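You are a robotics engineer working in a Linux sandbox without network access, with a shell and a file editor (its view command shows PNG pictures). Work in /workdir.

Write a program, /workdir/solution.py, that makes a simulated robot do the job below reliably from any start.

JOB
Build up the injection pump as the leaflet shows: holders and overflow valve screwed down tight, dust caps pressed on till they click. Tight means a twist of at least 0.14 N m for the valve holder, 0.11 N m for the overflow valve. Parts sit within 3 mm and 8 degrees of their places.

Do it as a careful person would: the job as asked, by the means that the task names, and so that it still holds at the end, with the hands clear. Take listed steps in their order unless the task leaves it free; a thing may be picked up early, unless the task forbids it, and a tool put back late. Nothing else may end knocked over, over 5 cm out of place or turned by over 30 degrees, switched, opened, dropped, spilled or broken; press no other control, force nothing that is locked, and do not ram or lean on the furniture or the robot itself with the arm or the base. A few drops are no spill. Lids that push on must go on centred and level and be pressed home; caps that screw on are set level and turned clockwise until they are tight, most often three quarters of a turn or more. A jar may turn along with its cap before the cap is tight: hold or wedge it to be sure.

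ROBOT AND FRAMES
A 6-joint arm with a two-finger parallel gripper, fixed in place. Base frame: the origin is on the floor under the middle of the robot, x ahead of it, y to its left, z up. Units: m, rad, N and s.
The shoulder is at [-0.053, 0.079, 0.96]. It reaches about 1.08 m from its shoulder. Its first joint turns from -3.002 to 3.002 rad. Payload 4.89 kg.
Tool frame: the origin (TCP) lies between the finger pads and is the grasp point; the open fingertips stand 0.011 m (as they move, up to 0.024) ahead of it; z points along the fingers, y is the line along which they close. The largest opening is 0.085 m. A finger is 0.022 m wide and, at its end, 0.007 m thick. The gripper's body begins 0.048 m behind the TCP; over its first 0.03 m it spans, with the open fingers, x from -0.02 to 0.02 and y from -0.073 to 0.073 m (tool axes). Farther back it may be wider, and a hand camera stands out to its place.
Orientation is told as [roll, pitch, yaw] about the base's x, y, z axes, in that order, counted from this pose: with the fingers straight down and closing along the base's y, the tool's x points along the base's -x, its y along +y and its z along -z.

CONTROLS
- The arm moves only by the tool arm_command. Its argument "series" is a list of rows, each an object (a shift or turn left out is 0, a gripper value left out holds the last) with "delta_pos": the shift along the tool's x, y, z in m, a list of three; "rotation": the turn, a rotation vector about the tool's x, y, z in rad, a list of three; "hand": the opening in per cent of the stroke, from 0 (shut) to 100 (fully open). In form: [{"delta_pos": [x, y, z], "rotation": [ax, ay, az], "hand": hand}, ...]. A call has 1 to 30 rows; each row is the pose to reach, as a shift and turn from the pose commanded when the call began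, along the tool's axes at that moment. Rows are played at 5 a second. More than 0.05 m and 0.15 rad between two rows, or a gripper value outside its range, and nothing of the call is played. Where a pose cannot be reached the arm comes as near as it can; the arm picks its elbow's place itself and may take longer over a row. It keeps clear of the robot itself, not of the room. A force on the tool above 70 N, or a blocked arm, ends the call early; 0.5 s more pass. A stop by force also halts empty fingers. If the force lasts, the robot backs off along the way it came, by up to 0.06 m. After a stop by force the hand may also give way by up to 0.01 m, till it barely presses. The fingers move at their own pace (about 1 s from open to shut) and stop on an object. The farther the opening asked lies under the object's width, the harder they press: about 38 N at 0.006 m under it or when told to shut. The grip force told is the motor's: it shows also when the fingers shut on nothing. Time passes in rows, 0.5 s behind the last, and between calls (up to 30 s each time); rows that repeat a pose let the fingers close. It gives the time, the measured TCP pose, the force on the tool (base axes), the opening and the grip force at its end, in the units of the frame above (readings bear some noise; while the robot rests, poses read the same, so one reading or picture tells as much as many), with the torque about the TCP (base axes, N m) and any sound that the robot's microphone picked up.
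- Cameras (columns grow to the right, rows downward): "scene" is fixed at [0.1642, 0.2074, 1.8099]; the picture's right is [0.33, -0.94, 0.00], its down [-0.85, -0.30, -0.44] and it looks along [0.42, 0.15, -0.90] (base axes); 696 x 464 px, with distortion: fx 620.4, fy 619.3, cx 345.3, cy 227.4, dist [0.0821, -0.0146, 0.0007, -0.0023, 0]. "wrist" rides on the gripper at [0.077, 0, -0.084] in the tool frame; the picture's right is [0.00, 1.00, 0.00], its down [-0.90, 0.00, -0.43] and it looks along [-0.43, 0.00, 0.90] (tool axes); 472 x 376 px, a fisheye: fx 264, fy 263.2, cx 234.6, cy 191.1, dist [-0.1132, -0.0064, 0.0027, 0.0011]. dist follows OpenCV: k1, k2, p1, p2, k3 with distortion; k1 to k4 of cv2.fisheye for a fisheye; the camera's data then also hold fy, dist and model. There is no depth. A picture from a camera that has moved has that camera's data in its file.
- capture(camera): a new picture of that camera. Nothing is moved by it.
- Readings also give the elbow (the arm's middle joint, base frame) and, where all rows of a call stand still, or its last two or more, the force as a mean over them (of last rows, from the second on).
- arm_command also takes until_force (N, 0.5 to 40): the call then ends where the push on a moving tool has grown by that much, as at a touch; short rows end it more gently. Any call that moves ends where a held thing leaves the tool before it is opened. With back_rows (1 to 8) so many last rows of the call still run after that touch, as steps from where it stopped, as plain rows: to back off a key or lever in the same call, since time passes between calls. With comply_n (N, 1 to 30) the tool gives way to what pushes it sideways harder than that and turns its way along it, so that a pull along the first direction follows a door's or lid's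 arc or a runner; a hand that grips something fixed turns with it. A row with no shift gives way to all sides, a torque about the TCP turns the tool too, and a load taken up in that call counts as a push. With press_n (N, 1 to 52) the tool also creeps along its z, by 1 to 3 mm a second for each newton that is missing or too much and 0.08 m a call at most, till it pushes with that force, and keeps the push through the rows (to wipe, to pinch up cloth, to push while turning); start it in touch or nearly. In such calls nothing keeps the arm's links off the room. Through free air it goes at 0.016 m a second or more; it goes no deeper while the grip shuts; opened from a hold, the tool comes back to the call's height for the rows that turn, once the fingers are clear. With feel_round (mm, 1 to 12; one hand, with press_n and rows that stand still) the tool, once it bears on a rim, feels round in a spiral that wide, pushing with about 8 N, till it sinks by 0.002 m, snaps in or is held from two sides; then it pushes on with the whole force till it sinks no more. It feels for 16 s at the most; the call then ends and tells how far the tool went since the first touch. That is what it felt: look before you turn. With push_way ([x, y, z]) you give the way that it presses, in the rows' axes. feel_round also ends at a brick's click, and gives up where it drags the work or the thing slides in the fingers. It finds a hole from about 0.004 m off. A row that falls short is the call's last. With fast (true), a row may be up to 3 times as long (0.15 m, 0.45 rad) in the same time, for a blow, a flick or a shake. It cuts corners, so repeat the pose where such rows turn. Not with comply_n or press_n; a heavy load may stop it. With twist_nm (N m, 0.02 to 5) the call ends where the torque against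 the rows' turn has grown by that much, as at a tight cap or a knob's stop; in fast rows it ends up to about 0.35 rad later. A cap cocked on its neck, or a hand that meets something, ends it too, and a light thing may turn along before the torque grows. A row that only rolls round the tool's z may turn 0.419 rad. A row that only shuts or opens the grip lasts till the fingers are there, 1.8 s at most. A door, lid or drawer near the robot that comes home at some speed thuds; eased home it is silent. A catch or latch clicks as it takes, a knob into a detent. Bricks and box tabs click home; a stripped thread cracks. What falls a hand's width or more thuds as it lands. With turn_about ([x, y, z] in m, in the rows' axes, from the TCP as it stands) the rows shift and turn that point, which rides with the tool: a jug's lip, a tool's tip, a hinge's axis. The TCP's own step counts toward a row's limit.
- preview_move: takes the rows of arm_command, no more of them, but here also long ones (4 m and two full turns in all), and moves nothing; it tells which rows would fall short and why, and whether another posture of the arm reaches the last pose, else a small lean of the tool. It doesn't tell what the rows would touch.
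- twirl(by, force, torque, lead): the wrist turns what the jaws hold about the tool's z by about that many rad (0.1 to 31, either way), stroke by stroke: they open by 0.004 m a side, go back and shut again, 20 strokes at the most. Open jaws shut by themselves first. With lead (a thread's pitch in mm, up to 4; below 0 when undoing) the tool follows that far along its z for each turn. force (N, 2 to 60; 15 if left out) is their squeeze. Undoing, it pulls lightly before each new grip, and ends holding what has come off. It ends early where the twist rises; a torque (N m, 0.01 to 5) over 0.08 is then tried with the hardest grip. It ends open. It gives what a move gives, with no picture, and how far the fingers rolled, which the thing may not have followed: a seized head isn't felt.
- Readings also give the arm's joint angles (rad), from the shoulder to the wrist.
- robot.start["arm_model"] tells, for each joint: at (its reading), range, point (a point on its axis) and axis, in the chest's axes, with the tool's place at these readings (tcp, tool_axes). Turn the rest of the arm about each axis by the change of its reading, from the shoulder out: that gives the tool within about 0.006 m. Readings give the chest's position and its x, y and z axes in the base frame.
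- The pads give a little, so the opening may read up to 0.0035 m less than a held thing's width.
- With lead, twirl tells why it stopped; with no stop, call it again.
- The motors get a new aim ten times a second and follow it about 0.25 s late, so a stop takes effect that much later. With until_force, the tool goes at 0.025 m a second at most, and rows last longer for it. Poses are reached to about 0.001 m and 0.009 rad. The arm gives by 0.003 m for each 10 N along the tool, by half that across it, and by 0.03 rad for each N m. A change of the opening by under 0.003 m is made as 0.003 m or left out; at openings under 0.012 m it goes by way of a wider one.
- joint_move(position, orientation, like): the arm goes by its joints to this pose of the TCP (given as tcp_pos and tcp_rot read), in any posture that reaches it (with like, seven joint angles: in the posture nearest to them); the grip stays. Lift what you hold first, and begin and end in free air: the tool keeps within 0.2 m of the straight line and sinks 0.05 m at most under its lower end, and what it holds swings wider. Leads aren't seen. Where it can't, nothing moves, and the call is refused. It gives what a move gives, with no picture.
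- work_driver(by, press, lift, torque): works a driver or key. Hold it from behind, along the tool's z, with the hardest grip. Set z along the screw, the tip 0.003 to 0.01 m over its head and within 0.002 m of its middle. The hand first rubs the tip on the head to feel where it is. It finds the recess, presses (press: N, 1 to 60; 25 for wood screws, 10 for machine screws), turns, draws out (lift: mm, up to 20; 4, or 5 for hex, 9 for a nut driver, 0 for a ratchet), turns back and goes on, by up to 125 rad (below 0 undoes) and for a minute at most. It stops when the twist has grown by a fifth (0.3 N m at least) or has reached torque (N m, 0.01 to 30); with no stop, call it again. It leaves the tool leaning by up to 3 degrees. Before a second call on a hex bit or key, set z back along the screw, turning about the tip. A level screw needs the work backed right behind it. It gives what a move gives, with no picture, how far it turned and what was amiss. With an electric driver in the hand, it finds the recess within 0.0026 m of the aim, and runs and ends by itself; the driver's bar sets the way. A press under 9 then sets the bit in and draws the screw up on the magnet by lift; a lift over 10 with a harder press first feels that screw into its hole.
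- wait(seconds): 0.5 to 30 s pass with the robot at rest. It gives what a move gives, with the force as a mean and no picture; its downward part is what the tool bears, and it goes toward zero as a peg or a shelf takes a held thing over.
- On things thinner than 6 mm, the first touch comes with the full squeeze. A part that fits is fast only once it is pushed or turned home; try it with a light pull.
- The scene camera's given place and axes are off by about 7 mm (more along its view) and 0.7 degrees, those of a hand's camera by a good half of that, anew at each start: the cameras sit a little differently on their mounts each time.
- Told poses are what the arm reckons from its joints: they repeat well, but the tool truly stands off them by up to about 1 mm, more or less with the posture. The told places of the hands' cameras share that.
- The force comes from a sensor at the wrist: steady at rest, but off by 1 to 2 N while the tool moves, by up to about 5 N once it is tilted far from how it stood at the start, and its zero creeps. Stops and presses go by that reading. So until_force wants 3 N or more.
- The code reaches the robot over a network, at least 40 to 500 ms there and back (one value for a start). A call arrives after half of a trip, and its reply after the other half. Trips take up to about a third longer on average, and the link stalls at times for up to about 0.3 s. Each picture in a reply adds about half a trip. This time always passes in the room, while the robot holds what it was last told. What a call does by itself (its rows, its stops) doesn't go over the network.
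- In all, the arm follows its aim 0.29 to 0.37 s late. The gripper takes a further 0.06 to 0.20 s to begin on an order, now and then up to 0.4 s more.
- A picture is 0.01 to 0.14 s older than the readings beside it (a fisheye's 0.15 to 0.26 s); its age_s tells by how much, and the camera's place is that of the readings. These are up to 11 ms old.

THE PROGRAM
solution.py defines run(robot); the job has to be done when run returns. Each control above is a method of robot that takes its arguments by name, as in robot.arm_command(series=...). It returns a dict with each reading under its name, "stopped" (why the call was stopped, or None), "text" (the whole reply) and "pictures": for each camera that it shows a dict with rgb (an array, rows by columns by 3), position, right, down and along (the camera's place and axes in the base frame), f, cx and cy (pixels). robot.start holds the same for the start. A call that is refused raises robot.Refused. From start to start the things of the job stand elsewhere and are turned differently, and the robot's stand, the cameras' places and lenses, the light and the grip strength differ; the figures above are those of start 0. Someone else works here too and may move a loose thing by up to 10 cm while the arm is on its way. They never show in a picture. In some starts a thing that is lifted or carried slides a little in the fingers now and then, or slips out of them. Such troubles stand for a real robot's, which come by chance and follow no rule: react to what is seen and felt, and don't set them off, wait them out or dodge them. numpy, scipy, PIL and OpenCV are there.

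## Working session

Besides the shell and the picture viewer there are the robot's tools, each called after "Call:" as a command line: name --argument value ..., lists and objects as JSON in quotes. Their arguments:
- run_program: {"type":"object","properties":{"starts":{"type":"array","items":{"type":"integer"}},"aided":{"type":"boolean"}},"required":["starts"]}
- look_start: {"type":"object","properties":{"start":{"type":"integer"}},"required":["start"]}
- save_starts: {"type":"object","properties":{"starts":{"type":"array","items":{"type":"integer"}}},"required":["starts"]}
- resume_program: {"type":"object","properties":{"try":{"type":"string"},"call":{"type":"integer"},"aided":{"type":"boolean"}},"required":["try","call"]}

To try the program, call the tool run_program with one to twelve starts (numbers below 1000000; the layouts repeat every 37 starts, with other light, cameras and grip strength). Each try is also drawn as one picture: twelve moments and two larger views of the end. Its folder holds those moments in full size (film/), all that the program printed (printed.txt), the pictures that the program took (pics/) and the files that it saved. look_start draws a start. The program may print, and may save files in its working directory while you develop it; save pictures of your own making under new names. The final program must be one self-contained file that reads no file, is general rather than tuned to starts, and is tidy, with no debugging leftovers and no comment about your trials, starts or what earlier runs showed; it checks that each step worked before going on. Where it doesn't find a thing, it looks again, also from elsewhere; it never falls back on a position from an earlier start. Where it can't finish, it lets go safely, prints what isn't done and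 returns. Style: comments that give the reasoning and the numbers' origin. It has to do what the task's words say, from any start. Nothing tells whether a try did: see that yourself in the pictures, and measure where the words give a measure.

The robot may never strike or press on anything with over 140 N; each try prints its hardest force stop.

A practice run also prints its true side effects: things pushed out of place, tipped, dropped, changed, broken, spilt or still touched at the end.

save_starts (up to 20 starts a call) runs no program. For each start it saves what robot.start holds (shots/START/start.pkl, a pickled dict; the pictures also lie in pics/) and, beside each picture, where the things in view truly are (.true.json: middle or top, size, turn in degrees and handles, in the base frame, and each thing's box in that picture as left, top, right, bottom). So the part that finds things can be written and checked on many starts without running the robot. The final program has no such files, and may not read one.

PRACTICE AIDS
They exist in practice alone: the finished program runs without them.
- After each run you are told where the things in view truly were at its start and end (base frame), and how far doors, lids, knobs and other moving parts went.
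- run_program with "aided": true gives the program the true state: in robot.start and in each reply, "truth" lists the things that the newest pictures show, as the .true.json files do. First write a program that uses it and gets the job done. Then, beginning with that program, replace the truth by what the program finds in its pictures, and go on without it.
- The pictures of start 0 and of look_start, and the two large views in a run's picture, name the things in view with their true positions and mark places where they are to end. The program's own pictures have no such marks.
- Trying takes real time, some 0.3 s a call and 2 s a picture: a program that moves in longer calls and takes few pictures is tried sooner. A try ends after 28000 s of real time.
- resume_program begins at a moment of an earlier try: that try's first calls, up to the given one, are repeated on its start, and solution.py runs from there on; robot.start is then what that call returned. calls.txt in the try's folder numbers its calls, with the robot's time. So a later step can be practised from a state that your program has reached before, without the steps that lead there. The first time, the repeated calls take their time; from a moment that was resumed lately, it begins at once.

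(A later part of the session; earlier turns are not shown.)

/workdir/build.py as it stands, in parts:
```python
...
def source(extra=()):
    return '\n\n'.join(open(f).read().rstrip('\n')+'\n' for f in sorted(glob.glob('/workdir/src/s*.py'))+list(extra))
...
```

```bash
cd /workdir && cat src/s3_things.py src/s4_view.py src/s5_pump.py
```

```text
# ---------------------------------------------------------------------------------------------
# The things of the job, measured in calibrated close-ups.
# ---------------------------------------------------------------------------------------------

# The pump's frame lies on the bench under the middle of the four big ports: x points to the
# drive shaft, y to the back.
PUMP_TOP = 118 * MM
PORT_X = np.array([-72, -24, 24, 72, 122]) * MM
PORT_RADIUS = np.array([11.1, 11.1, 11.1, 11.1, 8.1]) * MM
PUMP_BOXES = [(-100, 145, -26, 26, 78, 118),         # head with the ports
              (-88, 92, -34, -26, 75, 101),          # side cover
              (-100, 141, -37, 37, 8, 78),           # cam housing
              (-110, 137, -61, 61, 0, 8),            # red foot plate
              (-162, -98, -44, 44, 12, 112),         # governor
              (-160, -128, -64, -44, 22, 82),        # its lever
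              (141, 153, -42, 42, 24, 72),           # round flange, as a cross of two boxes
              (141, 153, -30, 30, 6, 90),
              (153, 197, -11, 11, 37, 59),           # drive shaft
              *[(x - 7, x + 7, y - 7, y + 7, 8, 13) for x in (-102, 127) for y in (-49, 49)]]


class Bench:
    """What is known to stand on the bench, and how far the robot keeps from it."""

    def __init__(self, kinematics):
        self.kinematics = kinematics
        self.height = 0.74               # a usual bench; measured once the pump is found
        self.pump = None
        self.leaflet = None
        self.boards = []
        self.parts = []
        self.hands = {}

    def port(self, index):
        return moved(self.pump.frame, [PORT_X[index], 0, PUMP_TOP])

    def fixtures(self):
        return [s for s in (self.pump, self.leaflet, *self.boards) if s is not None]

    def room(self, points, skip=(), most=0.05):
        """The least distance of the points from anything but the skipped things."""
        least = min(most, points[:, 2].min() - self.height)
        low, high = points.min(0) - most, points.max(0) + most
        for thing in self.fixtures() + self.parts:
            if any(thing is other for other in skip):
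                continue
            near = points
            if thing.rods:
                middle = thing.frame[:3, 3]
                if np.any(middle < low - 0.05) or np.any(middle > high + 0.05):
                    continue
                near = points[np.abs(points - middle).max(1) < most + 0.05]
            if len(near):
                least = min(least, thing.distance(near).min())
        return least

    def hand_room(self, tool, opening, skip=(), load=None):
        """Room round the fingertips (with what they carry), and round the rest of the robot."""
        joints = self.kinematics.joints(tool)
        if not self.kinematics.allowed(joints, slack=0.05):
            return -1.0, -1.0
        size = round(opening / MM)
        if size not in self.hands:
            self.hands[size] = hand_points(size * MM)
        tips, body = (moved(tool, points) for points in self.hands[size])
        if load is not None:
            tips = np.vstack([tips, moved(tool, load)])
        balls = self.kinematics.balls(joints)
        own = np.linalg.norm(body[::5, None] - balls[:8], axis=-1).min() - 0.06
        return (self.room(tips, skip),
                min(self.room(body), self.room(balls, most=0.11) - 0.06, own))
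# ---------------------------------------------------------------------------------------------
# Pictures.
# ---------------------------------------------------------------------------------------------

class View:
    """One picture of the hand camera, with the camera's calibrated pose."""

    def __init__(self, picture, opening, correction):
        self.rgb, self.opening = picture["rgb"], opening
        self.focal = np.array([picture["f"], picture["fy"]])
        self.centre = np.array([picture["cx"], picture["cy"]])
        self.lens = np.array(picture["dist"], float)
        axes = np.array([picture["right"], picture["down"], picture["along"]]).T
        self.told = pose(picture["position"], Rotation.from_matrix(axes).as_matrix())
        self.tool = self.told @ inverse(CAMERA_MOUNT)
        self.light = ((self.rgb / 255.0) ** 2.2).astype(np.float32)      # undo the gamma
        self.correct(correction)

    def correct(self, correction):
        self.frame = self.told @ pose(correction[:3], turn(correction[3:]))
        self.eye = self.frame[:3, 3]

    def project(self, points):
        local = (points - self.eye) @ self.frame[:3, :3]
        aside = np.hypot(local[..., 0], local[..., 1]) + 1e-12
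        angle = np.arctan2(aside, local[..., 2])
        limited = np.minimum(angle, 1.3)                 # the lens's formula folds back beyond
        bent = angle * np.polyval([*self.lens[::-1], 1], limited ** 2)
        return local[..., :2] * (bent / aside)[..., None] * self.focal + self.centre

    def rays(self, pixels):
        flat = (np.asarray(pixels, float) - self.centre) / self.focal
        bent = np.linalg.norm(flat, axis=-1) + 1e-12
        angle = bent
        for _ in range(6):
            angle = bent / np.polyval([*self.lens[::-1], 1], np.minimum(angle, 1.3) ** 2)
        local = np.concatenate([flat * (np.sin(angle) / bent)[..., None],
                                np.cos(angle)[..., None]], -1)
        return local @ self.frame[:3, :3].T

    def on_level(self, pixels, height):
        rays = self.rays(pixels)
        return self.eye + rays * (height - self.eye[2]) / np.minimum(rays[..., 2:], -1e-3)

    def shows(self, pixels):
        """Inside the picture and inside the lens's circle of about 245 px."""
        size = np.array(self.rgb.shape[1::-1])
        return (np.all((pixels > 3) & (pixels < size - 4), -1)
                & (np.linalg.norm(pixels - self.centre, axis=-1) < 232))

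    def hidden(self, points, solids, skin=0.0):
        """Which of the points lie behind the hand or one of the solids."""
        toward = self.eye - points
        share = np.linspace(0, 1, 50)[1:-1, None] ** 2           # short steps near the points
        steps = points[:, None] + toward[:, None] * share
        out = np.zeros(len(points), bool)
        for solid in solids:
            out |= solid.distance(steps).min(1) < skin
        steps = self.eye - unit(toward)[:, None] * np.arange(0.06, 0.15, 0.003)[:, None]
        nearer = np.linalg.norm(steps - self.eye, axis=-1) < np.linalg.norm(toward, axis=-1)[:, None]
        inside = hand_solid(self.tool, self.opening).distance(steps) < max(skin, 1.5 * MM)
        return out | np.any(inside & nearer, 1)


def sample(image, pixels, order=1):
    return map_coordinates(image, [pixels[..., 1], pixels[..., 0]], order=order, mode="nearest")


def peak_of(curves):
    """Where each row has its greatest value, between the samples, and that value."""
    rows = np.arange(len(curves))
    at = np.clip(curves.argmax(1), 1, curves.shape[1] - 2)
    before, top, after = curves[rows, at - 1], curves[rows, at], curves[rows, at + 1]
    return at + np.clip((before - after) / (2 * (before - 2 * top + after) - 1e-12), -1, 1), top
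# ---------------------------------------------------------------------------------------------
# Finding the pump, and calibrating the hand camera on its five ports.
# ---------------------------------------------------------------------------------------------

def spot_pump(view, bench_height):
    """A rough pose of the pump from a row of five dark spots in a plain grey face, or None."""
    cell, level = 2 * MM, bench_height + PUMP_TOP
    ticks = np.arange(-0.45, 0.45, cell)
    grid = np.stack([*np.meshgrid(view.eye[0] + ticks, view.eye[1] + ticks),
                     np.full((len(ticks),) * 2, level)], -1)
    pixels = view.project(grid).astype(np.float32)
    seen = np.log(cv2.remap(view.light, pixels, None, cv2.INTER_LINEAR) + 0.01)
    grey = seen.mean(2)
    radius = np.hypot(*np.meshgrid(*[np.arange(-11, 12)] * 2)) * cell / MM

    def mean_over(image, mask):
        return cv2.filter2D(image, -1, (mask / mask.sum()).astype(np.float32))

    ring = (radius > 14) & (radius < 21)
    around = mean_over(grey, ring)
    uneven = np.sqrt(np.maximum(mean_over(grey ** 2, ring) - around ** 2, 0))
    coloured = np.abs(mean_over(seen[..., 0] - seen[..., 2], ring))
    dark = (around - mean_over(grey, radius < 7.5) - uneven - 0.5 * coloured) * view.shows(pixels)
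    spread = maximum_filter(dark, 5)
    spots = np.argwhere((dark == maximum_filter(dark, 9)) & (dark > 0.05))
    spots = spots[np.argsort(-dark[tuple(spots.T)])[:60]]
    span, shares = PORT_X[-1] - PORT_X[0], (PORT_X - PORT_X[0]) / np.ptp(PORT_X)
    best, found = 0.15, None
    for first, last in itertools.permutations(spots, 2):
        scale = span / (np.linalg.norm(last - first) * cell)
        if 0.8 < scale < 1.25:
            row = np.rint(first + shares[:, None] * (last - first)).astype(int)
            between = (row[1:] + row[:-1]) // 2
            score = spread[tuple(row.T)].min() - max(0, dark[tuple(between.T)].max())
            if score > best:
                # The row's apparent length tells how far from the camera it really is.
                best = score
                found = view.eye + (grid[tuple(row[[0, -1]].T)] - view.eye) * scale
    if found is None:
        return None
    along = unit(found[1] - found[0])
    return pose(found[0] - PORT_X[0] * along - PUMP_TOP * UP, turn(np.arctan2(*along[1::-1]) * UP))


def port_rims(pump, wider=0.0):
    ring = heading(np.arange(32) * np.pi / 16)
    return moved(pump, np.vstack([[x, 0, PUMP_TOP] + ring * (radius + wider)
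                                  for x, radius in zip(PORT_X, PORT_RADIUS)]))


def match_rims(view, pump, roam):
    """Where the ports' rims really are in a picture: which rim points were found, their pixels,
    the outward directions there, and how well the five rims agree with the picture."""
    rims = port_rims(pump)
    pixels = view.project(rims)
    loops = pixels.reshape(5, -1, 2)
    along = unit(np.roll(loops, -1, 1) - np.roll(loops, 1, 1)).reshape(-1, 2)
    outward = along[:, ::-1] * [1, -1]
    outward *= np.sign(np.sum(outward * (view.project(port_rims(pump, MM)) - pixels), 1))[:, None]
    usable = view.shows(pixels) & ~view.hidden(rims, [], skin=5 * MM)
    pixels, outward = pixels[usable], outward[usable]
    grey = view.light.mean(2)
    soft = np.log(cv2.GaussianBlur(grey, (0, 0), 1.2) + 0.02)
    shifts = np.array(list(itertools.product(range(-roam, roam + 1), repeat=2)))[:, None]
    rise = (sample(soft, pixels + shifts + 1.5 * outward)
            - sample(soft, pixels + shifts - 1.5 * outward))
    agreement = np.clip(rise, -0.4, 0.4).mean(1) / 0.4
    pixels = pixels + shifts[agreement.argmax()]
    steps = np.arange(-4, 4.01, 0.25)
    profile = sample(grey, pixels[:, None] + outward[:, None] * steps[:, None], order=3)
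    at, rise = peak_of(profile[:, 8:] - profile[:, :-8])
    pixels = pixels + outward * (steps[4] + at * 0.25)[:, None]
    sharp = rise > 0.15 * profile.max(1)
    return np.flatnonzero(usable)[sharp], pixels[sharp], outward[sharp], agreement.max()


def calibrate(views, pump, correction):
    """Fit the camera's error on its mount and the pump's pose to the rims in all the views.

    Returns both and the median miss in pixels.
    """
    def pump_at(x):
        return pose(pump[:3, 3] + x[6:9], turn(x[9] * UP) @ pump[:3, :3])

    def misses(x):
        rims, out = port_rims(pump_at(x)), []
        for view, (which, pixels, outward, _) in zip(views, matches):
            view.correct(x[:6])
            # x[10]: the bright face bleeds into the dark ports by a part of a pixel.
            out.append(np.sum((view.project(rims[which]) - pixels) * outward, 1) - x[10] / MM)
        # The mount is told to be off by some 4 mm and 0.4 degrees.
        return np.concatenate([*out, x[:3] / (4 * MM), x[3:6] / (0.4 * DEG)])

    x = np.r_[correction, np.zeros(5)]
    for roam in (16, 4, 0, 0):
        for view in views:
            view.correct(x[:6])
        matches = [match_rims(view, pump_at(x), roam) for view in views]
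        x = least_squares(misses, x, loss="soft_l1", f_scale=0.3, x_scale=MM).x
    return x[:6], pump_at(x), np.median(np.abs(misses(x)))
```

```bash
cd /workdir && cat src/s7_moves.py dev/rec.py dev/exp1.py build.py mont.py
```

```text
# ---------------------------------------------------------------------------------------------
# Getting about and looking.
# ---------------------------------------------------------------------------------------------

NARROW = 0.03            # the fingers' opening while the empty hand travels and looks


def tool_turns(leans, sides, spins):
    """Tool orientations: each lean from the vertical, to each side, at each spin; and the leans."""
    swings = [lean * heading(side) for lean in leans
              for side in np.arange(sides if lean else 1) * 2 * np.pi / sides]
    spun = turn(np.arange(spins)[:, None] * 2 * np.pi / spins * UP) @ TOOL_DOWN
    return ((turn(swings)[:, None] @ spun).reshape(-1, 3, 3),
            np.repeat(np.linalg.norm(swings, axis=1), spins))


class Mover:
    """Moves the hand about the bench without touching anything, and takes pictures."""

    def __init__(self, robot):
        self.robot = robot
        self.arm = Arm(robot)
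        self.kinematics = self.arm.kinematics
        self.bench = Bench(self.kinematics)
        self.correction = np.zeros(6)
        self.load = None                 # points of the carried part in the tool frame

    def shoot(self):
        return View(self.arm.picture(), self.arm.opening, self.correction)

    def room_at(self, tool, opening=None):
        opening = self.arm.opening if opening is None else opening
        return min(self.bench.hand_room(tool, opening, load=self.load))

    def raised(self, tool, height):
        """The pose lifted to a height, and drawn towards the robot if the reach needs that."""
        lifted = shifted(tool, max(0, height - tool[2, 3]) * UP)
        inward = unit((self.kinematics.base - tool[:3, 3]) * [1, 1, 0])
        for _ in range(30):
            if self.kinematics.allowed(self.kinematics.joints(lifted)):
                break
            lifted = shifted(lifted, 0.01 * inward)
        return lifted

    def swing(self, start, end, step, step_turn):
        """Poses on the way on which all joints turn evenly; it cannot leave the arm's reach."""
        first, last = self.kinematics.joints(np.array([start, end]))
        count = 1
        while True:
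            path = self.kinematics.links(np.linspace(first, last, count + 1))[3]
            worst = np.max([gap_between(a, b) for a, b in zip(path, path[1:])], 0)
            excess = max(worst[0] / step, worst[1] / step_turn)
            if excess <= 1:
                return path[1:]
            count = int(np.ceil(count * excess))

    def route(self, goal, opening):
        """The lowest free way up, across and down to the goal, as its two corners; or None."""
        start = self.arm.tool
        ends = [(tool[:3, 3], 0.6 * self.room_at(tool, opening)) for tool in (start, goal)]

        def free(tool):
            # 15 mm of room, less only close to an end that has less itself.
            needed = min(15 * MM, *[room + 0.12 * np.linalg.norm(tool[:3, 3] - place)
                                    for place, room in ends])
            return self.room_at(tool, opening) > max(needed - MM, -0.5)

        for height in self.bench.height + np.array([0, 0.1, 0.14, 0.18, 0.22, 0.27, 0.33, 0.4]):
            first, second = self.raised(start, height), self.raised(goal, height)
            if np.isnan(self.kinematics.joints(np.array([first, second]))).any():
                continue
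            path = [*self.swing(first, second, 0.02, 0.1), *line(start, first, 0.015),
                    *line(second, goal, 0.015)]
            if all(free(tool) for tool in path[::4]) and all(free(tool) for tool in path):
                return first, second
        return None

    def travel(self, goal, opening=None, corners=None):
        """Go to a pose in free air, setting the fingers on the way."""
        widest = max(self.arm.opening, opening or 0)
        corners = corners or self.route(goal, widest)
        if corners is None:
            raise Trouble("no free way to the next pose")
        first, second = corners
        # The arm follows late and cuts corners, so a corner's pose is given twice.
        path = [*line(self.arm.tool, first), first] if first[2, 3] > self.arm.tool[2, 3] else []
        path += [*self.swing(first, second, 0.045, 0.14), second]
        stopped = self.arm.play(path, opening=opening)
        distance, angle = gap_between(self.arm.tool, goal)
        if not stopped and (distance > 3 * MM or angle > 0.02):
            stopped = self.arm.play([*line(self.arm.tool, goal, 0.03), goal])
        distance, angle = gap_between(self.arm.tool, goal)
        if stopped or distance > 8 * MM or angle > 0.05:
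            raise Trouble(f"the arm did not get to its goal ({stopped})")

    def look(self, target, distance, awkward, leans=(0, 15, 30, 45), ups=(-3, 10, 22, 30)):
        """Take a picture of a point from about that distance.

        awkward(directions) rates the directions from the point to the camera; ups are the
        angles above the picture's middle at which the point may appear (the fingers are below).
        """
        turns, lean = tool_turns(np.array(leans) * DEG, 8, 16)
        options = []
        for up, aside, farther in itertools.product(ups, (0, -18, 18), (1, 1.2, 1.5, 1.9)):
            ray = CAMERA_MOUNT[:3, :3] @ unit([np.tan(aside * DEG), -np.tan(up * DEG), 1])
            back = -turns @ ray
            tools = pose(target + back * distance * farther - turns @ CAMERA_MOUNT[:3, 3], turns)
            joints = self.kinematics.joints(tools)
            wrist_way = np.abs(joints[:, 5] - self.kinematics.joints(self.arm.tool)[5])
            cost = (awkward(back) + lean / (30 * DEG) + 0.3 * np.nan_to_num(wrist_way)
                    + 0.2 * np.abs(joints[:, 5]) + abs(aside) / 60 + 4 * (farther - 1))
            good = self.kinematics.allowed(joints) & (back[:, 2] > 0.2)
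            options += zip(cost[good], tools[good])
        options.sort(key=lambda option: option[0])
        blocked = 0
        for _, tool in options[:2500]:
            sight = np.linspace(target, moved(tool, CAMERA_MOUNT[:3, 3]), 24)[3:]
            if any(solid.distance(sight).min() < 6 * MM for solid in self.bench.fixtures()):
                continue
            opening = max(self.arm.opening, NARROW)
            if self.room_at(tool, opening) < 18 * MM:
                continue
            corners = self.route(tool, opening)
            if corners:
                self.travel(tool, None if self.load is not None else NARROW, corners)
                return self.shoot()
            blocked += 1
            if blocked > 8:
                break
        raise Trouble("no place to look from")

    def look_from(self, target, direction, distance, **options):
        return self.look(target, distance,
                         lambda back: (angle_between(back, direction) / (12 * DEG)) ** 2, **options)

    def feel(self, way, reach, force=4.0, step=1.0 * MM):
        """Creep along a direction till something resists; tells whether anything did.

        A stop takes 0.25 s, so at 5 mm a second the push grows by only some 4 N more.
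        """
        return bool(self.arm.go(shifted(self.arm.tool, unit(way) * reach), step, until_force=force))

    def find_pump(self):
        """Look round from high above the bench's edge till the pump shows, then go closer."""
        base, here = self.kinematics.base, self.arm.tool[:3, 3]
        bearing = np.arctan2(*(here - base)[1::-1])
        swings = sorted(np.arange(-1.5, 1.6, 0.5), key=lambda side: abs(side - bearing / 2))
        for radius, side in itertools.product((0.56, 0.44, 0.66), swings):
            place = base + radius * heading(side) + 0.17 * UP
            self.travel(pose(place, turn(side * UP) @ TOOL_DOWN), NARROW)
            pump = spot_pump(self.shoot(), self.bench.height)
            if pump is None:
                continue
            # A second picture from straight above must show the same row.
            middle = moved(pump, [0.025, 0, PUMP_TOP])
            outward = turn(np.arctan2(*(middle - base)[1::-1]) * UP) @ TOOL_DOWN
            self.travel(self.raised(pose(middle - 0.04 * outward[:, 0] * -1, outward),
                                    middle[2] + 0.17))
            view = self.shoot()
            pump = spot_pump(view, pump[2, 3])
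            if pump is None or np.linalg.norm(moved(pump, [0.025, 0, PUMP_TOP]) - middle) > 0.04:
                continue
            # The small port marks the drive end.
            other_way = pump @ pose([PORT_X[0] + PORT_X[-1], 0, 0], turn(np.pi * UP))
            scores = [match_rims(view, frame, 4)[3] for frame in (pump, other_way)]
            if max(scores) > 0.5:
                return (pump, other_way)[int(np.argmax(scores))], view
        raise Trouble("the pump was not found")

    def set_pump(self, frame):
        self.bench.pump = Solid(frame, PUMP_BOXES)
        self.bench.height = frame[2, 3]

    def measure_pump(self):
        """Find the pump and calibrate the camera on it."""
        pump, view = self.find_pump()
        self.set_pump(pump)
        # Till the leaflet has been measured, keep out of all the room behind the pump.
        self.bench.leaflet = Solid(pump @ pose([0, 0.075, 0], turn(-20 * DEG * EX)),
                                   [(-350, 350, 0, 200, 0, 310)])
        views, middle = [view], moved(pump, [0.025, 0, PUMP_TOP])
        # Turning the hand about the vertical shows the mount's error across the tool; leaning
        # it shows the error along the tool.
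        for spin, lean, distance in ((0, -25, 0.17), (0, 0, 0.16), (70, 0, 0.17), (140, 0, 0.17),
                                     (70, 22, 0.17), (-70, 22, 0.17), (-140, 0, 0.17),
                                     (-70, 0, 0.17)):
            axes = pump[:3, :3] @ turn((90 + spin) * DEG * UP) @ turn(lean * DEG * EY) @ TOOL_DOWN
            tool = pose(middle - axes @ moved(CAMERA_MOUNT, distance * UP), axes)
            if self.room_at(tool) > 15 * MM and self.route(tool, NARROW):
                self.travel(tool)
                views.append(self.shoot())
        self.correction, pump, miss = calibrate(views, pump, self.correction)
        if len(views) < 5 or miss > 0.6:
            raise Trouble("the camera could not be calibrated on the pump")
        self.set_pump(pump)
        return views, miss
# development only: records every picture and call
import pickle, time, traceback
np.set_printoptions(precision=4,suppress=True,linewidth=200)
class Rec:
    def __init__(s,robot):
        s.robot=robot; s.start=robot.start; s.Refused=robot.Refused; s.truth=robot.start.get('truth'); s.log=open('log.txt','w'); s.n=0; s.shots=[]; s.tag=''; s.last=robot.start; s.t0=time.time()
    def __getattr__(s,name):
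        def call(**kw):
            t=time.time(); o=getattr(s.robot,name)(**kw); s.n+=1
            if o.get('truth') is not None: s.truth=o['truth']
            if name=='capture':
                s.shots.append(dict(tag=s.tag,pic=o['pictures'][kw['camera']],truth=o.get('truth'),opening=s.last['opening'],n=s.n)); txt='shot %d'%(len(s.shots)-1)
            elif name=='preview_move': txt=o['text']
            else:
                s.last=o
                skip=('text','truth','pictures','joint angles','elbow',"joints allow a turn about the tool's z of",'chest position','chest axes')
                txt=' '.join(f'{k}={v}' for k,v in o.items() if k not in skip and v is not None)
            a={k:(v if k!='series' else (len(v),v[0].get('hand'))) for k,v in kw.items()}
            s.log.write(f'{s.n} [{time.time()-s.t0:.0f} {time.time()-t:.1f}] {name} {a} -> {txt}\n'); s.log.flush()
            return o
        return call
    def note(s,*a):
        s.log.write('# '+' '.join(str(x) for x in a)+'\n'); s.log.flush()
    def save(s,**extra): pickle.dump(dict(shots=s.shots,start={k:v for k,v in s.start.items() if k!='pictures'},**extra),open('shots.pkl','wb'))
def run(robot):
    robot=Rec(robot); m=Mover(robot); extra={}
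    try:
        robot.tag='pump'
        views,miss=m.measure_pump(); P=m.bench.pump.frame
        print('pump',P[:3,3],np.arctan2(P[1,0],P[0,0]),'corr',m.correction*1000,'miss',miss,len(views))
        extra=dict(pump=P,corr=m.correction)
        for op in (0,0.04):
            T=P@pose([0.0985 if op==0 else 0.072,0,PUMP_TOP+fingertip(op)+0.006],turn(90*DEG*UP)@TOOL_DOWN)
            m.travel(shifted(T,0.03*UP),op); m.arm.go(T); m.feel(-UP,0.012)
            print('touch',op,(m.arm.tool[2,3]-P[2,3]-PUMP_TOP)*1000,m.arm.tool[2,3],m.arm.force)
            m.arm.go(shifted(T,0.03*UP))
        robot.tag='survey'
        back=P[:3,:3]@unit([0,-0.2,1])
        for x,y in [(-.42,.0),(-.42,-.15),(-.25,-.02),(-.22,-.16),(-.07,-.12),(.08,-.12),(.24,-.16),(.27,-.02),(.44,-.16),(.46,0)]:
            m.look_from(moved(P,[x,y,0]),back,0.29,ups=(0,10,20))
        truth=robot.start['truth']
        kinds={'delivery valve':.03,'delivery spring':.021,'valve holder':.046,'dust cap':.017,'overflow valve':.038}
        seen={}
        for s in [dict(truth=truth)]+robot.shots:
            for t in s['truth']:
                if t['name'] in kinds: seen[(t['name'],)+tuple(np.round(t['centre'],2))]=t
        for t in seen.values():
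            m.bench.parts.append(Solid(pose(t['centre']),rods=[(-15,16,46 if t['tilt']>20 else 18,0)]))
        extra['truth']=list(seen.values())
        for t in sorted(seen.values(),key=lambda t:-(inverse(P)@np.r_[t['centre'],1])[0]):
            c=np.array(t['centre']); robot.tag=('part',t)
            try:
                v=m.look_from(c,UP,0.145)
                d=unit(v.eye-c)
                m.look(c,0.145,lambda b:((angle_between(b,UP)-35*DEG)/(10*DEG))**2+np.maximum(0,(28*DEG-angle_between(b,d))/(5*DEG))**2)
            except Trouble as e: print('trouble',t,e)
    except Exception: traceback.print_exc()
    robot.save(**extra); print('real',time.time()-robot.t0,'cpu',time.process_time())
import glob,sys
def source(extra=()):
    return '\n\n'.join(open(f).read().rstrip('\n')+'\n' for f in sorted(glob.glob('/workdir/src/s*.py'))+list(extra))
if __name__=='__main__':
    open('/workdir/solution.py','w').write(source(sys.argv[1:]))
import sys,cv2,numpy as np
def mont(ims,cols,out,scale=1,labels=None):
    ims=[cv2.resize(i,None,fx=scale,fy=scale,interpolation=cv2.INTER_CUBIC) if scale!=1 else i.copy() for i in ims]
    h=max(i.shape[0] for i in ims);w=max(i.shape[1] for i in ims)
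    rows=(len(ims)+cols-1)//cols
    M=np.zeros((rows*h,cols*w,3),np.uint8)
    for k,i in enumerate(ims):
        if labels: cv2.putText(i,str(labels[k]),(3,14),0,0.45,(0,255,255),1)
        M[k//cols*h:k//cols*h+i.shape[0],k%cols*w:k%cols*w+i.shape[1]]=i
    cv2.imwrite(out,M)
if __name__=='__main__':
    cols=int(sys.argv[1]);sc=float(sys.argv[2]);fs=sys.argv[3:]
    mont([cv2.imread(f) for f in fs],cols,'/workdir/v/m.png',sc,[f.split('/')[-1][:-4] for f in fs])
```

```bash
cd /workdir && cat src/s0_head.py src/s1_geometry.py src/s2_arm.py dev/base.py
```

```text
"""Build up the injection pump: valves, springs, holders, overflow valve, dust caps."""

import itertools

import cv2
import numpy as np
from scipy.ndimage import map_coordinates, maximum_filter
from scipy.optimize import least_squares
from scipy.spatial import ConvexHull
from scipy.spatial.transform import Rotation

MM = 0.001
DEG = np.pi / 180
EX, EY, UP = np.eye(3)


class Trouble(Exception):
    """A step did not work out; whoever catches it looks again and tries anew."""
# ---------------------------------------------------------------------------------------------
# Geometry. Poses are 4 x 4 matrices, lengths metres; tables of dimensions are in millimetres.
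# ---------------------------------------------------------------------------------------------

def unit(v):
    v = np.asarray(v, float)
    return v / (np.linalg.norm(v, axis=-1, keepdims=True) + 1e-12)


def turn(vector):
    return Rotation.from_rotvec(vector).as_matrix()


def turn_of(matrix):
    return Rotation.from_matrix(matrix).as_rotvec()


def pose(position=(0, 0, 0), rotation=np.eye(3)):
    position, rotation = np.asarray(position, float), np.asarray(rotation, float)
    out = np.zeros(np.broadcast_shapes(position.shape[:-1], rotation.shape[:-2]) + (4, 4))
    out[..., :3, :3], out[..., :3, 3], out[..., 3, 3] = rotation, position, 1
    return out


def inverse(frame):
    back = np.swapaxes(frame[..., :3, :3], -1, -2)
    return pose(-(back @ frame[..., :3, 3:])[..., 0], back)


def moved(frame, points):
    return np.asarray(points, float) @ frame[:3, :3].T + frame[:3, 3]


def shifted(frame, shift):
    return pose(frame[..., :3, 3] + shift, frame[..., :3, :3])


def heading(angle):
    return np.stack([np.cos(angle), np.sin(angle), np.zeros_like(angle)], -1)


def angle_between(a, b):
    return np.arccos(np.clip(np.sum(unit(a) * unit(b), -1), -1, 1))


def gap_between(a, b):
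    """Distance and angle between two poses."""
    return (np.linalg.norm(a[:3, 3] - b[:3, 3]),
            np.linalg.norm(turn_of(a[:3, :3].T @ b[:3, :3])))


def line(start, end, step=0.04, step_turn=0.13):
    """Poses along the straight way from start (left out) to end."""
    distance, angle = gap_between(start, end)
    count = max(1, int(np.ceil(max(distance / step, angle / step_turn))))
    share = np.arange(1, count + 1)[:, None] / count
    swing = turn_of(start[:3, :3].T @ end[:3, :3])
    return pose(start[:3, 3] + share * (end[:3, 3] - start[:3, 3]),
                start[:3, :3] @ turn(share * swing))


def box_points(x0, x1, y0, y1, z0, z1, step):
    """Points on the faces of a box that is given in millimetres."""
    ticks = [np.linspace(a, b, int(np.ceil((b - a) / step)) + 1)
             for a, b in ((x0, x1), (y0, y1), (z0, z1))]
    grid = np.stack(np.meshgrid(*ticks), -1).reshape(-1, 3)
    outer = np.isclose(grid, [x0, y0, z0]) | np.isclose(grid, [x1, y1, z1])
    return grid[outer.any(1)] * MM


class Solid:
    """Boxes (x0, x1, y0, y1, z0, z1) and rods along z (z0, z1, width, sides) at a pose.

    A rod with 6 sides is a hexagon whose width is across its flats, one of which faces x.
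    """

    def __init__(self, frame, boxes=(), rods=()):
        self.frame = frame
        self.boxes = np.reshape(boxes, (-1, 3, 2)) * MM
        self.rods = [(z0 * MM, z1 * MM, width * MM / 2, sides) for z0, z1, width, sides in rods]

    def distance(self, points):
        """How far each point is from the solid; below zero inside it."""
        local = (points - self.frame[:3, 3]) @ self.frame[:3, :3]
        x, y, z = np.moveaxis(local, -1, 0)
        excesses = [[np.maximum(low - c, c - high) for c, (low, high) in zip((x, y, z), box)]
                    for box in self.boxes]
        for z0, z1, radius, sides in self.rods:
            out = np.maximum(abs(x), abs(x) / 2 + abs(y) * 0.866) if sides else np.hypot(x, y)
            excesses.append([out - radius, np.maximum(z0 - z, z - z1)])
        best = np.full(x.shape, np.inf)
        for excess in map(np.array, excesses):
            outside = np.sqrt((np.maximum(excess, 0) ** 2).sum(0))
            best = np.minimum(best, outside + np.minimum(excess.max(0), 0))
        return best
# ---------------------------------------------------------------------------------------------
# The robot: its shape, its reach and its moves.
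# ---------------------------------------------------------------------------------------------

STROKE = 0.085
TOOL_DOWN = np.diag([-1.0, 1.0, -1.0])          # the tool's axes at roll, pitch and yaw zero
# The hand camera as the robot reports it: 25.5 degrees towards the fingers.
CAMERA_MOUNT = pose([0.0777, -0.0006, -0.0853],
                    turn(-25.5 * DEG * EY) @ turn(90 * DEG * UP))


def fingertip(opening):
    """How far the fingertips stand ahead of the TCP: they swing on links of 57 mm."""
    return -0.033 + np.sqrt(0.057 ** 2 - (opening / 2 - 0.006) ** 2)


def finger_boxes(opening):
    """One finger in the tool frame (mm), as measured in the hand camera's pictures."""
    tip, face = fingertip(opening) / MM, opening / 2 / MM
    return [(-11, 11, face, face + 7, tip - 10, tip),
            (-11, 11, face, face + 12.5, tip - 42, tip - 10),
            (-19.5, 19.5, face, face + 16, -60, tip - 42),
            (-14, 14, face + 16, face + 33, -60, tip - 44)]


def hand_points(opening):
    """Points on the fingertips, and on the rest of the hand with its camera (tool frame)."""
    tip, shank, knuckle, link = finger_boxes(opening)
    wide = max(66, link[3])
    along = np.linspace(0, 1, 6)[:, None] * MM
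    lever = [np.array([x, link[3], link[5]]) * (MM - along) + np.array([x, wide, -60]) * along
             for x in (-14, 0, 14)]
    tips = np.vstack([box_points(*tip, 2.8), box_points(*shank, 4.5)])
    side = np.vstack([box_points(*knuckle, 8), box_points(*link, 9), *lever])
    ring = heading(np.arange(16) * np.pi / 8) * 0.041
    body = [box_points(-20, 20, -wide, wide, -95, -58, 14),
            box_points(-20, 20, -25, 25, -58, -48, 14),
            *[ring + z * UP for z in np.arange(-0.2, -0.075, 0.02)],
            box_points(-62, -36, -22, 22, -135, -88, 14),              # the cable box
            box_points(40, 80, -6, 6, -134, -116, 12),                 # the camera's stalk
            moved(CAMERA_MOUNT, box_points(-16, 16, -16, 16, -36, 0, 9))]
    mirror = np.array([1, -1, 1])
    return np.vstack([tips, tips * mirror]), np.vstack([side, side * mirror, *body])


def hand_solid(tool, opening):
    """What of the hand can stand in its own camera's view."""
    one = finger_boxes(opening) + [(-20, 20, 0, 76, -95, fingertip(opening) / MM - 58)]
    other = [(x0, x1, -y1, -y0, z0, z1) for x0, x1, y0, y1, z0, z1 in one]
    return Solid(tool, one + other)


class Kinematics:
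    """Closed-form kinematics of the six-joint arm, elbow up, from the robot's own model."""

    def __init__(self, start):
        model = start["arm_model"]
        points = np.array(model["point"]) + start["chest position"]
        side, last = np.array(model["axis"])[[1, 6]]
        wrist = points[6] + last * ((points[5] - points[6]) @ last)

        def length(a, b):
            return np.linalg.norm(a - b - side * ((a - b) @ side))

        self.base = np.array([*points[0, :2], points[1, 2]])
        self.offset = (wrist - self.base) @ side
        self.upper, self.fore = length(points[3], points[1]), length(points[4], points[3])
        self.knuckle = length(wrist, points[4])
        self.tool = np.linalg.norm(np.array(model["tcp"]) + start["chest position"] - wrist)
        # Keep off the joints' ends, off the stretched elbow and off the wrist's dead point.
        self.limits = np.array(model["range"])[[0, 1, 3, 4, 5, 6]] + [0.08, -0.08]
        self.limits[2, 0], self.limits[4] = 0.3, (0.35, np.pi - 0.35)

    def joints(self, tools):
        """Joint angles for tool poses; NaN where a pose is out of reach."""
        z, y = tools[..., :3, 2], tools[..., :3, 1]
        wrist = tools[..., :3, 3] - self.tool * z - self.base
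        with np.errstate(invalid="ignore"):
            q1 = (np.arctan2(wrist[..., 1], wrist[..., 0])
                  - np.arcsin(self.offset / np.hypot(wrist[..., 0], wrist[..., 1])))
            out, side = heading(q1), heading(q1 + np.pi / 2)
            link = unit(np.cross(z, side))
            end = wrist - self.knuckle * link
            reach, height = np.sum(end * out, -1), end[..., 2]
            q3 = np.arccos((reach ** 2 + height ** 2 - self.upper ** 2 - self.fore ** 2)
                           / (2 * self.upper * self.fore))
            q2 = np.arctan2(reach, height) - np.arctan2(self.fore * np.sin(q3),
                                                        self.upper + self.fore * np.cos(q3))
            q4 = q2 + q3 + np.pi / 2 - np.arctan2(np.sum(link * out, -1), link[..., 2])
            q6 = np.arctan2(np.sum(np.cross(side, y) * z, -1), np.sum(side * y, -1))
            return np.stack([q1, q2, q3, q4, angle_between(z, side), q6], -1)

    def allowed(self, joints, slack=0.0):
        low, high = self.limits.T
        return np.all((joints > low - slack) & (joints < high + slack), -1)

    def links(self, joints):
        """The elbow, the forearm's end, the wrist's centre and the tool pose."""
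        q1, q2, q3, q4, q5, q6 = np.moveaxis(joints[..., None], -2, 0)
        out, side = heading(q1[..., 0]), heading(q1[..., 0] + np.pi / 2)

        def leaning(angle):
            return np.sin(angle) * out + np.cos(angle) * UP

        elbow = self.base + self.upper * leaning(q2)
        end = elbow + self.fore * leaning(q2 + q3)
        link = leaning(q2 + q3 - q4 + np.pi / 2)
        wrist = end + self.offset * side + self.knuckle * link
        z = np.cos(q5) * side + np.sin(q5) * np.cross(side, link)
        y = np.cos(q6) * np.cross(link, z) + np.sin(q6) * link
        return elbow, end, wrist, pose(wrist + self.tool * z,
                                       np.stack([np.cross(y, z), y, z], -1))

    def balls(self, joints):
        """Centres of balls of 60 mm radius that cover the forearm and the wrist joints."""
        elbow, end, wrist, _ = self.links(joints)
        corner = end + self.offset * heading(joints[0] + np.pi / 2)
        return np.vstack([np.linspace(elbow, end, 8), np.linspace(end, corner, 3)[1:],
                          np.linspace(corner, wrist, 3)[1:]])


class Arm:
    """Plays paths on the robot and keeps its last readings."""

    def __init__(self, robot):
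        self.robot = robot
        self.kinematics = Kinematics(robot.start)
        self.take(robot.start)

    def take(self, reply):
        self.reply = reply
        self.tool = pose(reply["tcp_pos"],
                         Rotation.from_euler("xyz", reply["tcp_rot"]).as_matrix() @ TOOL_DOWN)
        self.opening = reply["opening"]
        self.force = np.array(reply.get("mean force", reply["contact_force"]))
        return reply

    def play(self, path, opening=None, **options):
        """Go through the poses; returns why the move was stopped, or None.

        Rows count from the measured pose, so a short move also takes out what the last one
        fell short by.
        """
        path = list(path)
        while path:
            steps = inverse(self.tool) @ np.array(path[:30])
            swings = turn_of(steps[:, :3, :3])
            # A rotation vector flips at half a turn, so one call stays well under that.
            count = max(1, int(np.cumprod(np.linalg.norm(swings, axis=1) < 2.8).sum()))
            rows = [{"delta_pos": step[:3, 3].tolist(), "rotation": swing.tolist()}
                    for step, swing in zip(steps[:count], swings)]
            if opening is not None:
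                rows[0]["hand"] = float(np.clip(100 * opening / STROKE, 0, 100))
            try:
                reply = self.take(self.robot.arm_command(series=rows, **options))
            except self.robot.Refused as refusal:
                raise Trouble(f"a move was refused: {refusal}") from None
            if reply["stopped"]:
                return reply["stopped"]
            path = path[count:]
            if path:
                path = list(line(self.tool, path[0])) + path[1:]
        return None

    def go(self, goal, step=0.04, **options):
        return self.play(line(self.tool, goal, step), **options)

    def settle(self, goal, within=0.25 * MM, tries=5):
        """Correct the pose till the reading agrees with the goal. The joints stick and then
        jump by some tenths of a millimetre, so only a share of a small error is asked for."""
        for _ in range(tries):
            error = goal[:3, 3] - self.tool[:3, 3]
            distance, angle = gap_between(self.tool, goal)
            if np.hypot(*error[:2]) < within and abs(error[2]) < 0.5 * MM and angle < 0.012:
                break
            aim = goal if angle > 0.006 else pose(goal[:3, 3], self.tool[:3, :3])
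            self.go(shifted(aim, -0.25 * error) if distance < MM else aim)

    def set_fingers(self, opening):
        self.play([self.tool], opening=opening)

    def picture(self):
        return self.robot.capture(camera="wrist")["pictures"]["wrist"]
import numpy as np, time, pickle, cv2
from scipy.spatial.transform import Rotation as Rot
np.set_printoptions(precision=4,suppress=True,linewidth=200)
R0=np.diag([-1.,1,-1])
def rpy2R(r): return Rot.from_euler('xyz',r).as_matrix()@R0
def rv2R(v): return Rot.from_rotvec(v).as_matrix()
def R2rv(R): return Rot.from_matrix(R).as_rotvec()
MOUNT_P=np.array([0.0777,-0.0006,-0.0853]); a_=np.radians(25.48)
MOUNT_R=np.array([[0,1,0],[-np.cos(a_),0,-np.sin(a_)],[-np.sin(a_),0,np.cos(a_)]]).T
def view(target,d,yaw,pitch=0,up=0.0):
    R=rpy2R([0,pitch,yaw]); ray=R@MOUNT_R@np.array([0,-np.sin(up),np.cos(up)])
    return np.array(target)-d*ray-R@MOUNT_P,R
class A:
    def __init__(s,robot):
        s.r=robot; s.last=robot.start; s.shots=[]
        s.p=np.array(robot.start['tcp_pos']); s.R=rpy2R(robot.start['tcp_rot'])
    def meas(s): return np.array(s.last['tcp_pos']),rpy2R(s.last['tcp_rot'])
    def sync(s): s.p,s.R=s.meas()
    def go(s,p,R=None,hand=None,step=0.045,hold=0,quiet=False,**kw):
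        p=np.array(p,float); R=s.R if R is None else R
        d=s.R.T@(p-s.p); rv=R2rv(s.R.T@R)
        n=max(1,int(np.ceil(max(np.linalg.norm(d)/step,np.linalg.norm(rv)/0.14))))
        rows=[dict(delta_pos=list(d*k/n),rotation=list(rv*k/n)) for k in list(range(1,n+1))+[n]*hold]
        if hand is not None:
            for r in rows: r['hand']=hand
        t=time.time()
        o=s.r.arm_command(series=rows,**kw)
        s.p=p;s.R=R;s.last=o
        e=np.array(o['tcp_pos'])-p; er=R2rv(rpy2R(o['tcp_rot'])@R.T)
        if not quiet: print('go',n,'%.1fs'%(time.time()-t),o['clock'],o['tcp_pos'],np.round(e*1000,1),np.round(er,4),o['stopped'],o['contact_force'],o['torque'],o['opening'],o['gripper_force'],{k:v for k,v in o.items() if k not in KNOWN})
        if o['stopped']: s.sync()
        return o
    def cap(s,tag='',cam='wrist'):
        o=s.r.capture(camera=cam)
        s.shots.append(dict(tag=tag,pic=o['pictures'][cam],truth=o.get('truth'),read={k:v for k,v in s.last.items() if k not in('pictures','truth')},cmd=(s.p,s.R)))
        return o
    def save(s): pickle.dump(s.shots,open('shots.pkl','wb'))
KNOWN=['stopped', 'text', 'clock', 'tcp_pos', 'tcp_rot', 'contact_force', 'torque', 'opening', 'gripper_force', 'joint angles', 'elbow', "joints allow a turn about the tool's z of", 'chest position', 'chest axes', 'truth', 'pictures']
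class Cam:
    def __init__(s,pic,corr=None):
        s.pic=pic; s.rgb=pic['rgb']
        s.R0=np.array([pic['right'],pic['down'],pic['along']]).T
        u,_,vt=np.linalg.svd(s.R0); s.R0=u@vt; s.p0=np.array(pic['position'],float)
        s.set(np.zeros(6) if corr is None else corr)
    def set(s,c): s.R=s.R0@rv2R(c[3:6]); s.p=s.p0+s.R0@c[:3]
    def proj(s,X):
        Y=(np.asarray(X)-s.p)@s.R; P=s.pic; k=P['dist']
        if P['model']=='fisheye':
            r=np.hypot(Y[...,0],Y[...,1])+1e-12; t=np.arctan2(r,Y[...,2]); t2=t*t
            g=t*(1+t2*(k[0]+t2*(k[1]+t2*(k[2]+t2*k[3]))))/r
            x,y=g*Y[...,0],g*Y[...,1]
        else:
            a,b=Y[...,0]/Y[...,2],Y[...,1]/Y[...,2]; r2=a*a+b*b; g=1+r2*(k[0]+r2*(k[1]+r2*k[4]))
            x=a*g+2*k[2]*a*b+k[3]*(r2+2*a*a); y=b*g+k[2]*(r2+2*b*b)+2*k[3]*a*b
        return np.stack([P['f']*x+P['cx'],P['fy']*y+P['cy']],-1)
    def ray(s,uv):
        P=s.pic; uv=np.asarray(uv,float).reshape(-1,1,2); K=np.array([[P['f'],0,P['cx']],[0,P['fy'],P['cy']],[0,0,1]])
        n=(cv2.fisheye.undistortPoints(uv,K,np.array(P['dist'])) if P['model']=='fisheye' else cv2.undistortPoints(uv,K,np.array(P['dist']))).reshape(-1,2)
        d=np.c_[n,np.ones(len(n))]@s.R.T
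        return d/np.linalg.norm(d,axis=1,keepdims=True)
    def plane(s,uv,z):
        d=s.ray(uv); return s.p+d*((z-s.p[2])/d[:,2])[:,None]
def crop(cam,X,half=40,scale=4):
    u,v=cam.proj(np.array(X,float))
    M=np.array([[scale,0,(half-u)*scale],[0,scale,(half-v)*scale]])
    return cv2.warpAffine(np.ascontiguousarray(cam.rgb[...,::-1]),M,(2*half*scale,2*half*scale),flags=cv2.INTER_CUBIC),M
def ortho(cam,o,ex,ey,xr,yr,res=.0005,grid=.01):
    xs=np.arange(xr[0],xr[1],res); ys=np.arange(yr[1],yr[0],-res)
    P=np.array(o)+xs[None,:,None]*np.array(ex)+ys[:,None,None]*np.array(ey)
    uv=cam.proj(P).astype(np.float32)
    im=cv2.remap(np.ascontiguousarray(cam.rgb[...,::-1]),uv[...,0],uv[...,1],cv2.INTER_CUBIC)
    if grid:
        ov=im.copy()
        for k in range(int(np.ceil(xr[0]/grid)),int(xr[1]/grid)+1):
            u=int(round((k*grid-xr[0])/res)); cv2.line(ov,(u,0),(u,9999),(0,255,255) if k%5==0 else (255,255,0),1)
        for k in range(int(np.ceil(yr[0]/grid)),int(yr[1]/grid)+1):
            v=int(round((yr[1]-k*grid)/res)); cv2.line(ov,(0,v),(9999,v),(0,255,255) if k%5==0 else (255,255,0),1)
        im=cv2.addWeighted(im,.75,ov,.25,0)
        for k in range(int(np.ceil(xr[0]/grid)),int(xr[1]/grid)+1):
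            if k%5==0: cv2.putText(im,'%g'%round(k*grid*1000),(int(round((k*grid-xr[0])/res)),im.shape[0]-4),0,.4,(0,255,255))
        for k in range(int(np.ceil(yr[0]/grid)),int(yr[1]/grid)+1):
            if k%5==0: cv2.putText(im,'%g'%round(k*grid*1000),(0,int(round((yr[1]-k*grid)/res))),0,.4,(0,255,255))
    return im
CAL0=np.array([-0.8453,-1.2783,-2.3999,-4.1583,-5.9399,0.2967])/1000
def polyl(im,cam,P,col,sc=1,M=None):
    P=np.asarray(P); Q=np.concatenate([np.linspace(P[i],P[i+1],8) for i in range(len(P)-1)])
    uv=cam.proj(Q); uv=(uv+.5)*sc-.5 if M is None else uv@M[:,:2].T+M[:,2]
    if np.abs(uv).max()<5000: cv2.polylines(im,[np.int32(np.round(uv*16))],False,col,1,cv2.LINE_AA,4)
def wbox(im,cam,F,b,col,sc=1,M=None):
    x0,x1,y0,y1,z0,z1=np.array(b)/1000
    for z in (z0,z1): polyl(im,cam,F([[x0,y0,z],[x1,y0,z],[x1,y1,z],[x0,y1,z],[x0,y0,z]]),col,sc,M)
    for x in (x0,x1):
        for y in (y0,y1): polyl(im,cam,F([[x,y,z0],[x,y,z1]]),col,sc,M)
import json
def loadpic(f):
    p=json.load(open(f[:-4]+'.json')); p['rgb']=cv2.imread(f)[...,::-1].copy(); return p
def toolof(c):
    R=c.R0@MOUNT_R.T; return c.p0-R@MOUNT_P,R
```

View /workdir/start0/pics/000_scene.png

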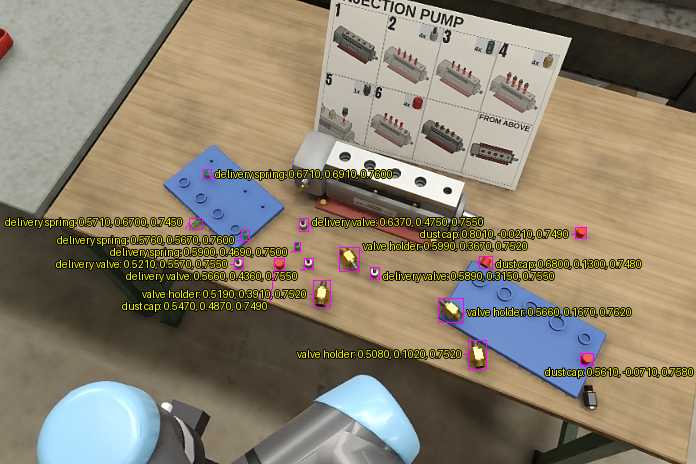

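```bash
cd /workdir && python3 - <<'E'
import pickle,build
exec(build.source())
d=pickle.load(open('runs/007_start0/shots.pkl','rb'))
for t in d['truth']: print(t)
print(d['pump'],d['corr'])
print(d['start'].keys())
E
sed -n 1,12p runs/007_start0/log.txt | cut -c1-400; ls runs/007_start0; sed -n 1,12p runs/007_start0/calls.txt | cut -c1-200
```

```text
{'name': 'delivery valve', 'centre': [0.566, 0.436, 0.755], 'size': [0.015, 0.015, 0.03], 'yaw': -146.0, 'tilt': 0, 'foot_top_z': [0.74, 0.77]}
{'name': 'delivery spring', 'centre': [0.571, 0.67, 0.745], 'size': [0.011, 0.01, 0.021], 'yaw': -114.0, 'tilt': 90, 'foot_top_z': [0.738, 0.752]}
{'name': 'delivery valve', 'centre': [0.521, 0.557, 0.755], 'size': [0.015, 0.015, 0.03], 'yaw': 92.0, 'tilt': 0, 'foot_top_z': [0.74, 0.77]}
{'name': 'delivery spring', 'centre': [0.671, 0.691, 0.76], 'size': [0.011, 0.01, 0.021], 'yaw': -153.0, 'tilt': 0, 'foot_top_z': [0.75, 0.771]}
{'name': 'delivery valve', 'centre': [0.637, 0.475, 0.755], 'size': [0.015, 0.015, 0.03], 'yaw': 159.0, 'tilt': 0, 'foot_top_z': [0.74, 0.77]}
{'name': 'delivery spring', 'centre': [0.576, 0.567, 0.76], 'size': [0.011, 0.01, 0.021], 'yaw': 36.0, 'tilt': 0, 'foot_top_z': [0.75, 0.771]}
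{'name': 'delivery valve', 'centre': [0.589, 0.315, 0.755], 'size': [0.015, 0.015, 0.03], 'yaw': 49.0, 'tilt': 0, 'foot_top_z': [0.74, 0.77]}
{'name': 'delivery spring', 'centre': [0.59, 0.469, 0.75], 'size': [0.011, 0.01, 0.021], 'yaw': 141.0, 'tilt': 0, 'foot_top_z': [0.74, 0.761]}
{'name': 'valve holder', 'centre': [0.519, 0.391, 0.752], 'size': [0.028, 0.024, 0.046], 'yaw': 103.0, 'tilt': 90, 'foot_top_z': [0.74, 0.764]}
{'name': 'dust cap', 'centre': [0.547, 0.487, 0.749], 'size': [0.017, 0.017, 0.017], 'yaw': 30.0, 'tilt': 0, 'foot_top_z': [0.74, 0.757]}
{'name': 'valve holder', 'centre': [0.599, 0.367, 0.752], 'size': [0.028, 0.024, 0.046], 'yaw': -37.0, 'tilt': 90, 'foot_top_z': [0.74, 0.764]}
{'name': 'dust cap', 'centre': [0.801, -0.021, 0.749], 'size': [0.017, 0.017, 0.017], 'yaw': -10.0, 'tilt': 0, 'foot_top_z': [0.74, 0.757]}
{'name': 'valve holder', 'centre': [0.566, 0.167, 0.762], 'size': [0.028, 0.024, 0.046], 'yaw': 153.0, 'tilt': 90, 'foot_top_z': [0.75, 0.774]}
{'name': 'dust cap', 'centre': [0.68, 0.13, 0.748], 'size': [0.017, 0.017, 0.017], 'yaw': -103.0, 'tilt': 88, 'foot_top_z': [0.74, 0.757]}
{'name': 'valve holder', 'centre': [0.508, 0.102, 0.752], 'size': [0.028, 0.024, 0.046], 'yaw': 116.0, 'tilt': 90, 'foot_top_z': [0.74, 0.764]}
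{'name': 'dust cap', 'centre': [0.561, -0.071, 0.758], 'size': [0.017, 0.017, 0.017], 'yaw': 0.0, 'tilt': 0, 'foot_top_z': [0.75, 0.767]}
[[-0.02209349  0.99975591  0.          0.74161323]
 [-0.99975591 -0.02209349  0.          0.35623038]
 [ 0.          0.          1.          0.74013431]
 [ 0.          0.          0.          1.        ]] [-0.00093788 -0.0011828  -0.00289691 -0.00381502 -0.00566873 -0.00235069]
dict_keys(['stopped', 'text', 'clock', 'tcp_pos', 'tcp_rot', 'contact_force', 'torque', 'opening', 'gripper_force', 'joint angles', 'elbow', 'chest position', 'chest axes', 'truth', 'arm_model'])
1 [3 3.1] arm_command {'series': (12, 35.29411764705882)} -> clock=3.3 tcp_pos=[0.5516, 0.2677, 1.1296] tcp_rot=[0.003, 0.003, 0.499] contact_force=[-0.6, 0.1, -0.3] torque=[-0.02, -0.09, 0.01] opening=0.0304 gripper_force=0.2
2 [6 2.4] capture {'camera': 'wrist'} -> shot 0
3 [7 1.5] arm_command {'series': (6, None)} -> clock=6.0 tcp_pos=[0.7121, 0.3188, 1.0182] tcp_rot=[0.0, -0.005, 0.455] contact_force=[-0.5, -0.1, 0.0] torque=[0.03, -0.08, -0.01] opening=0.0304 gripper_force=0.1
4 [9 2.2] capture {'camera': 'wrist'} -> shot 1
5 [12 2.3] arm_command {'series': (6, None)} -> clock=8.8 tcp_pos=[0.7161, 0.3357, 0.9208] tcp_rot=[-0.002, -0.437, -0.03] contact_force=[0.8, -1.4, 1.2] torque=[0.25, 0.21, 0.13] opening=0.0304 gripper_force=0.0
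6 [14 2.2] capture {'camera': 'wrist'} -> shot 2
7 [16 1.6] arm_command {'series': (5, None)} -> clock=11.3 tcp_pos=[0.7495, 0.335, 0.916] tcp_rot=[-0.002, 0.001, -0.032] contact_force=[-0.2, 0.1, -0.3] torque=[-0.02, -0.03, 0.0] opening=0.0304 gripper_force=0.0
8 [18 2.4] capture {'camera': 'wrist'} -> shot 3
9 [21 3.0] arm_command {'series': (10, None)} -> clock=14.8 tcp_pos=[0.7416, 0.3393, 0.9258] tcp_rot=[-0.004, 0.0, 1.197] contact_force=[-0.1, -0.5, -0.4] torque=[0.08, -0.03, 0.0] opening=0.0304 gripper_force=0.1
10 [23 1.9] capture {'camera': 'wrist'} -> shot 4
11 [26 2.7] arm_command {'series': (10, None)} -> clock=18.3 tcp_pos=[0.7372, 0.3367, 0.9252] tcp_rot=[0.0, 0.0, 2.412] contact_force=[0.4, -0.1, 0.2] torque=[0.03, 0.05, 0.0] opening=0.0304 gripper_force=0.0
12 [28 2.1] capture {'camera': 'wrist'} -> shot 5
calls.txt
film
film.png
log.txt
pics
printed.txt
shots.pkl
solution.py
1 3.3 s arm_command
2 3.6 s capture
3 6.0 s arm_command
4 6.3 s capture
5 8.8 s arm_command
6 9.1 s capture
7 11.3 s arm_command
8 11.6 s capture
9 14.8 s arm_command
10 15.1 s capture
11 18.3 s arm_command
12 18.6 s capture
```

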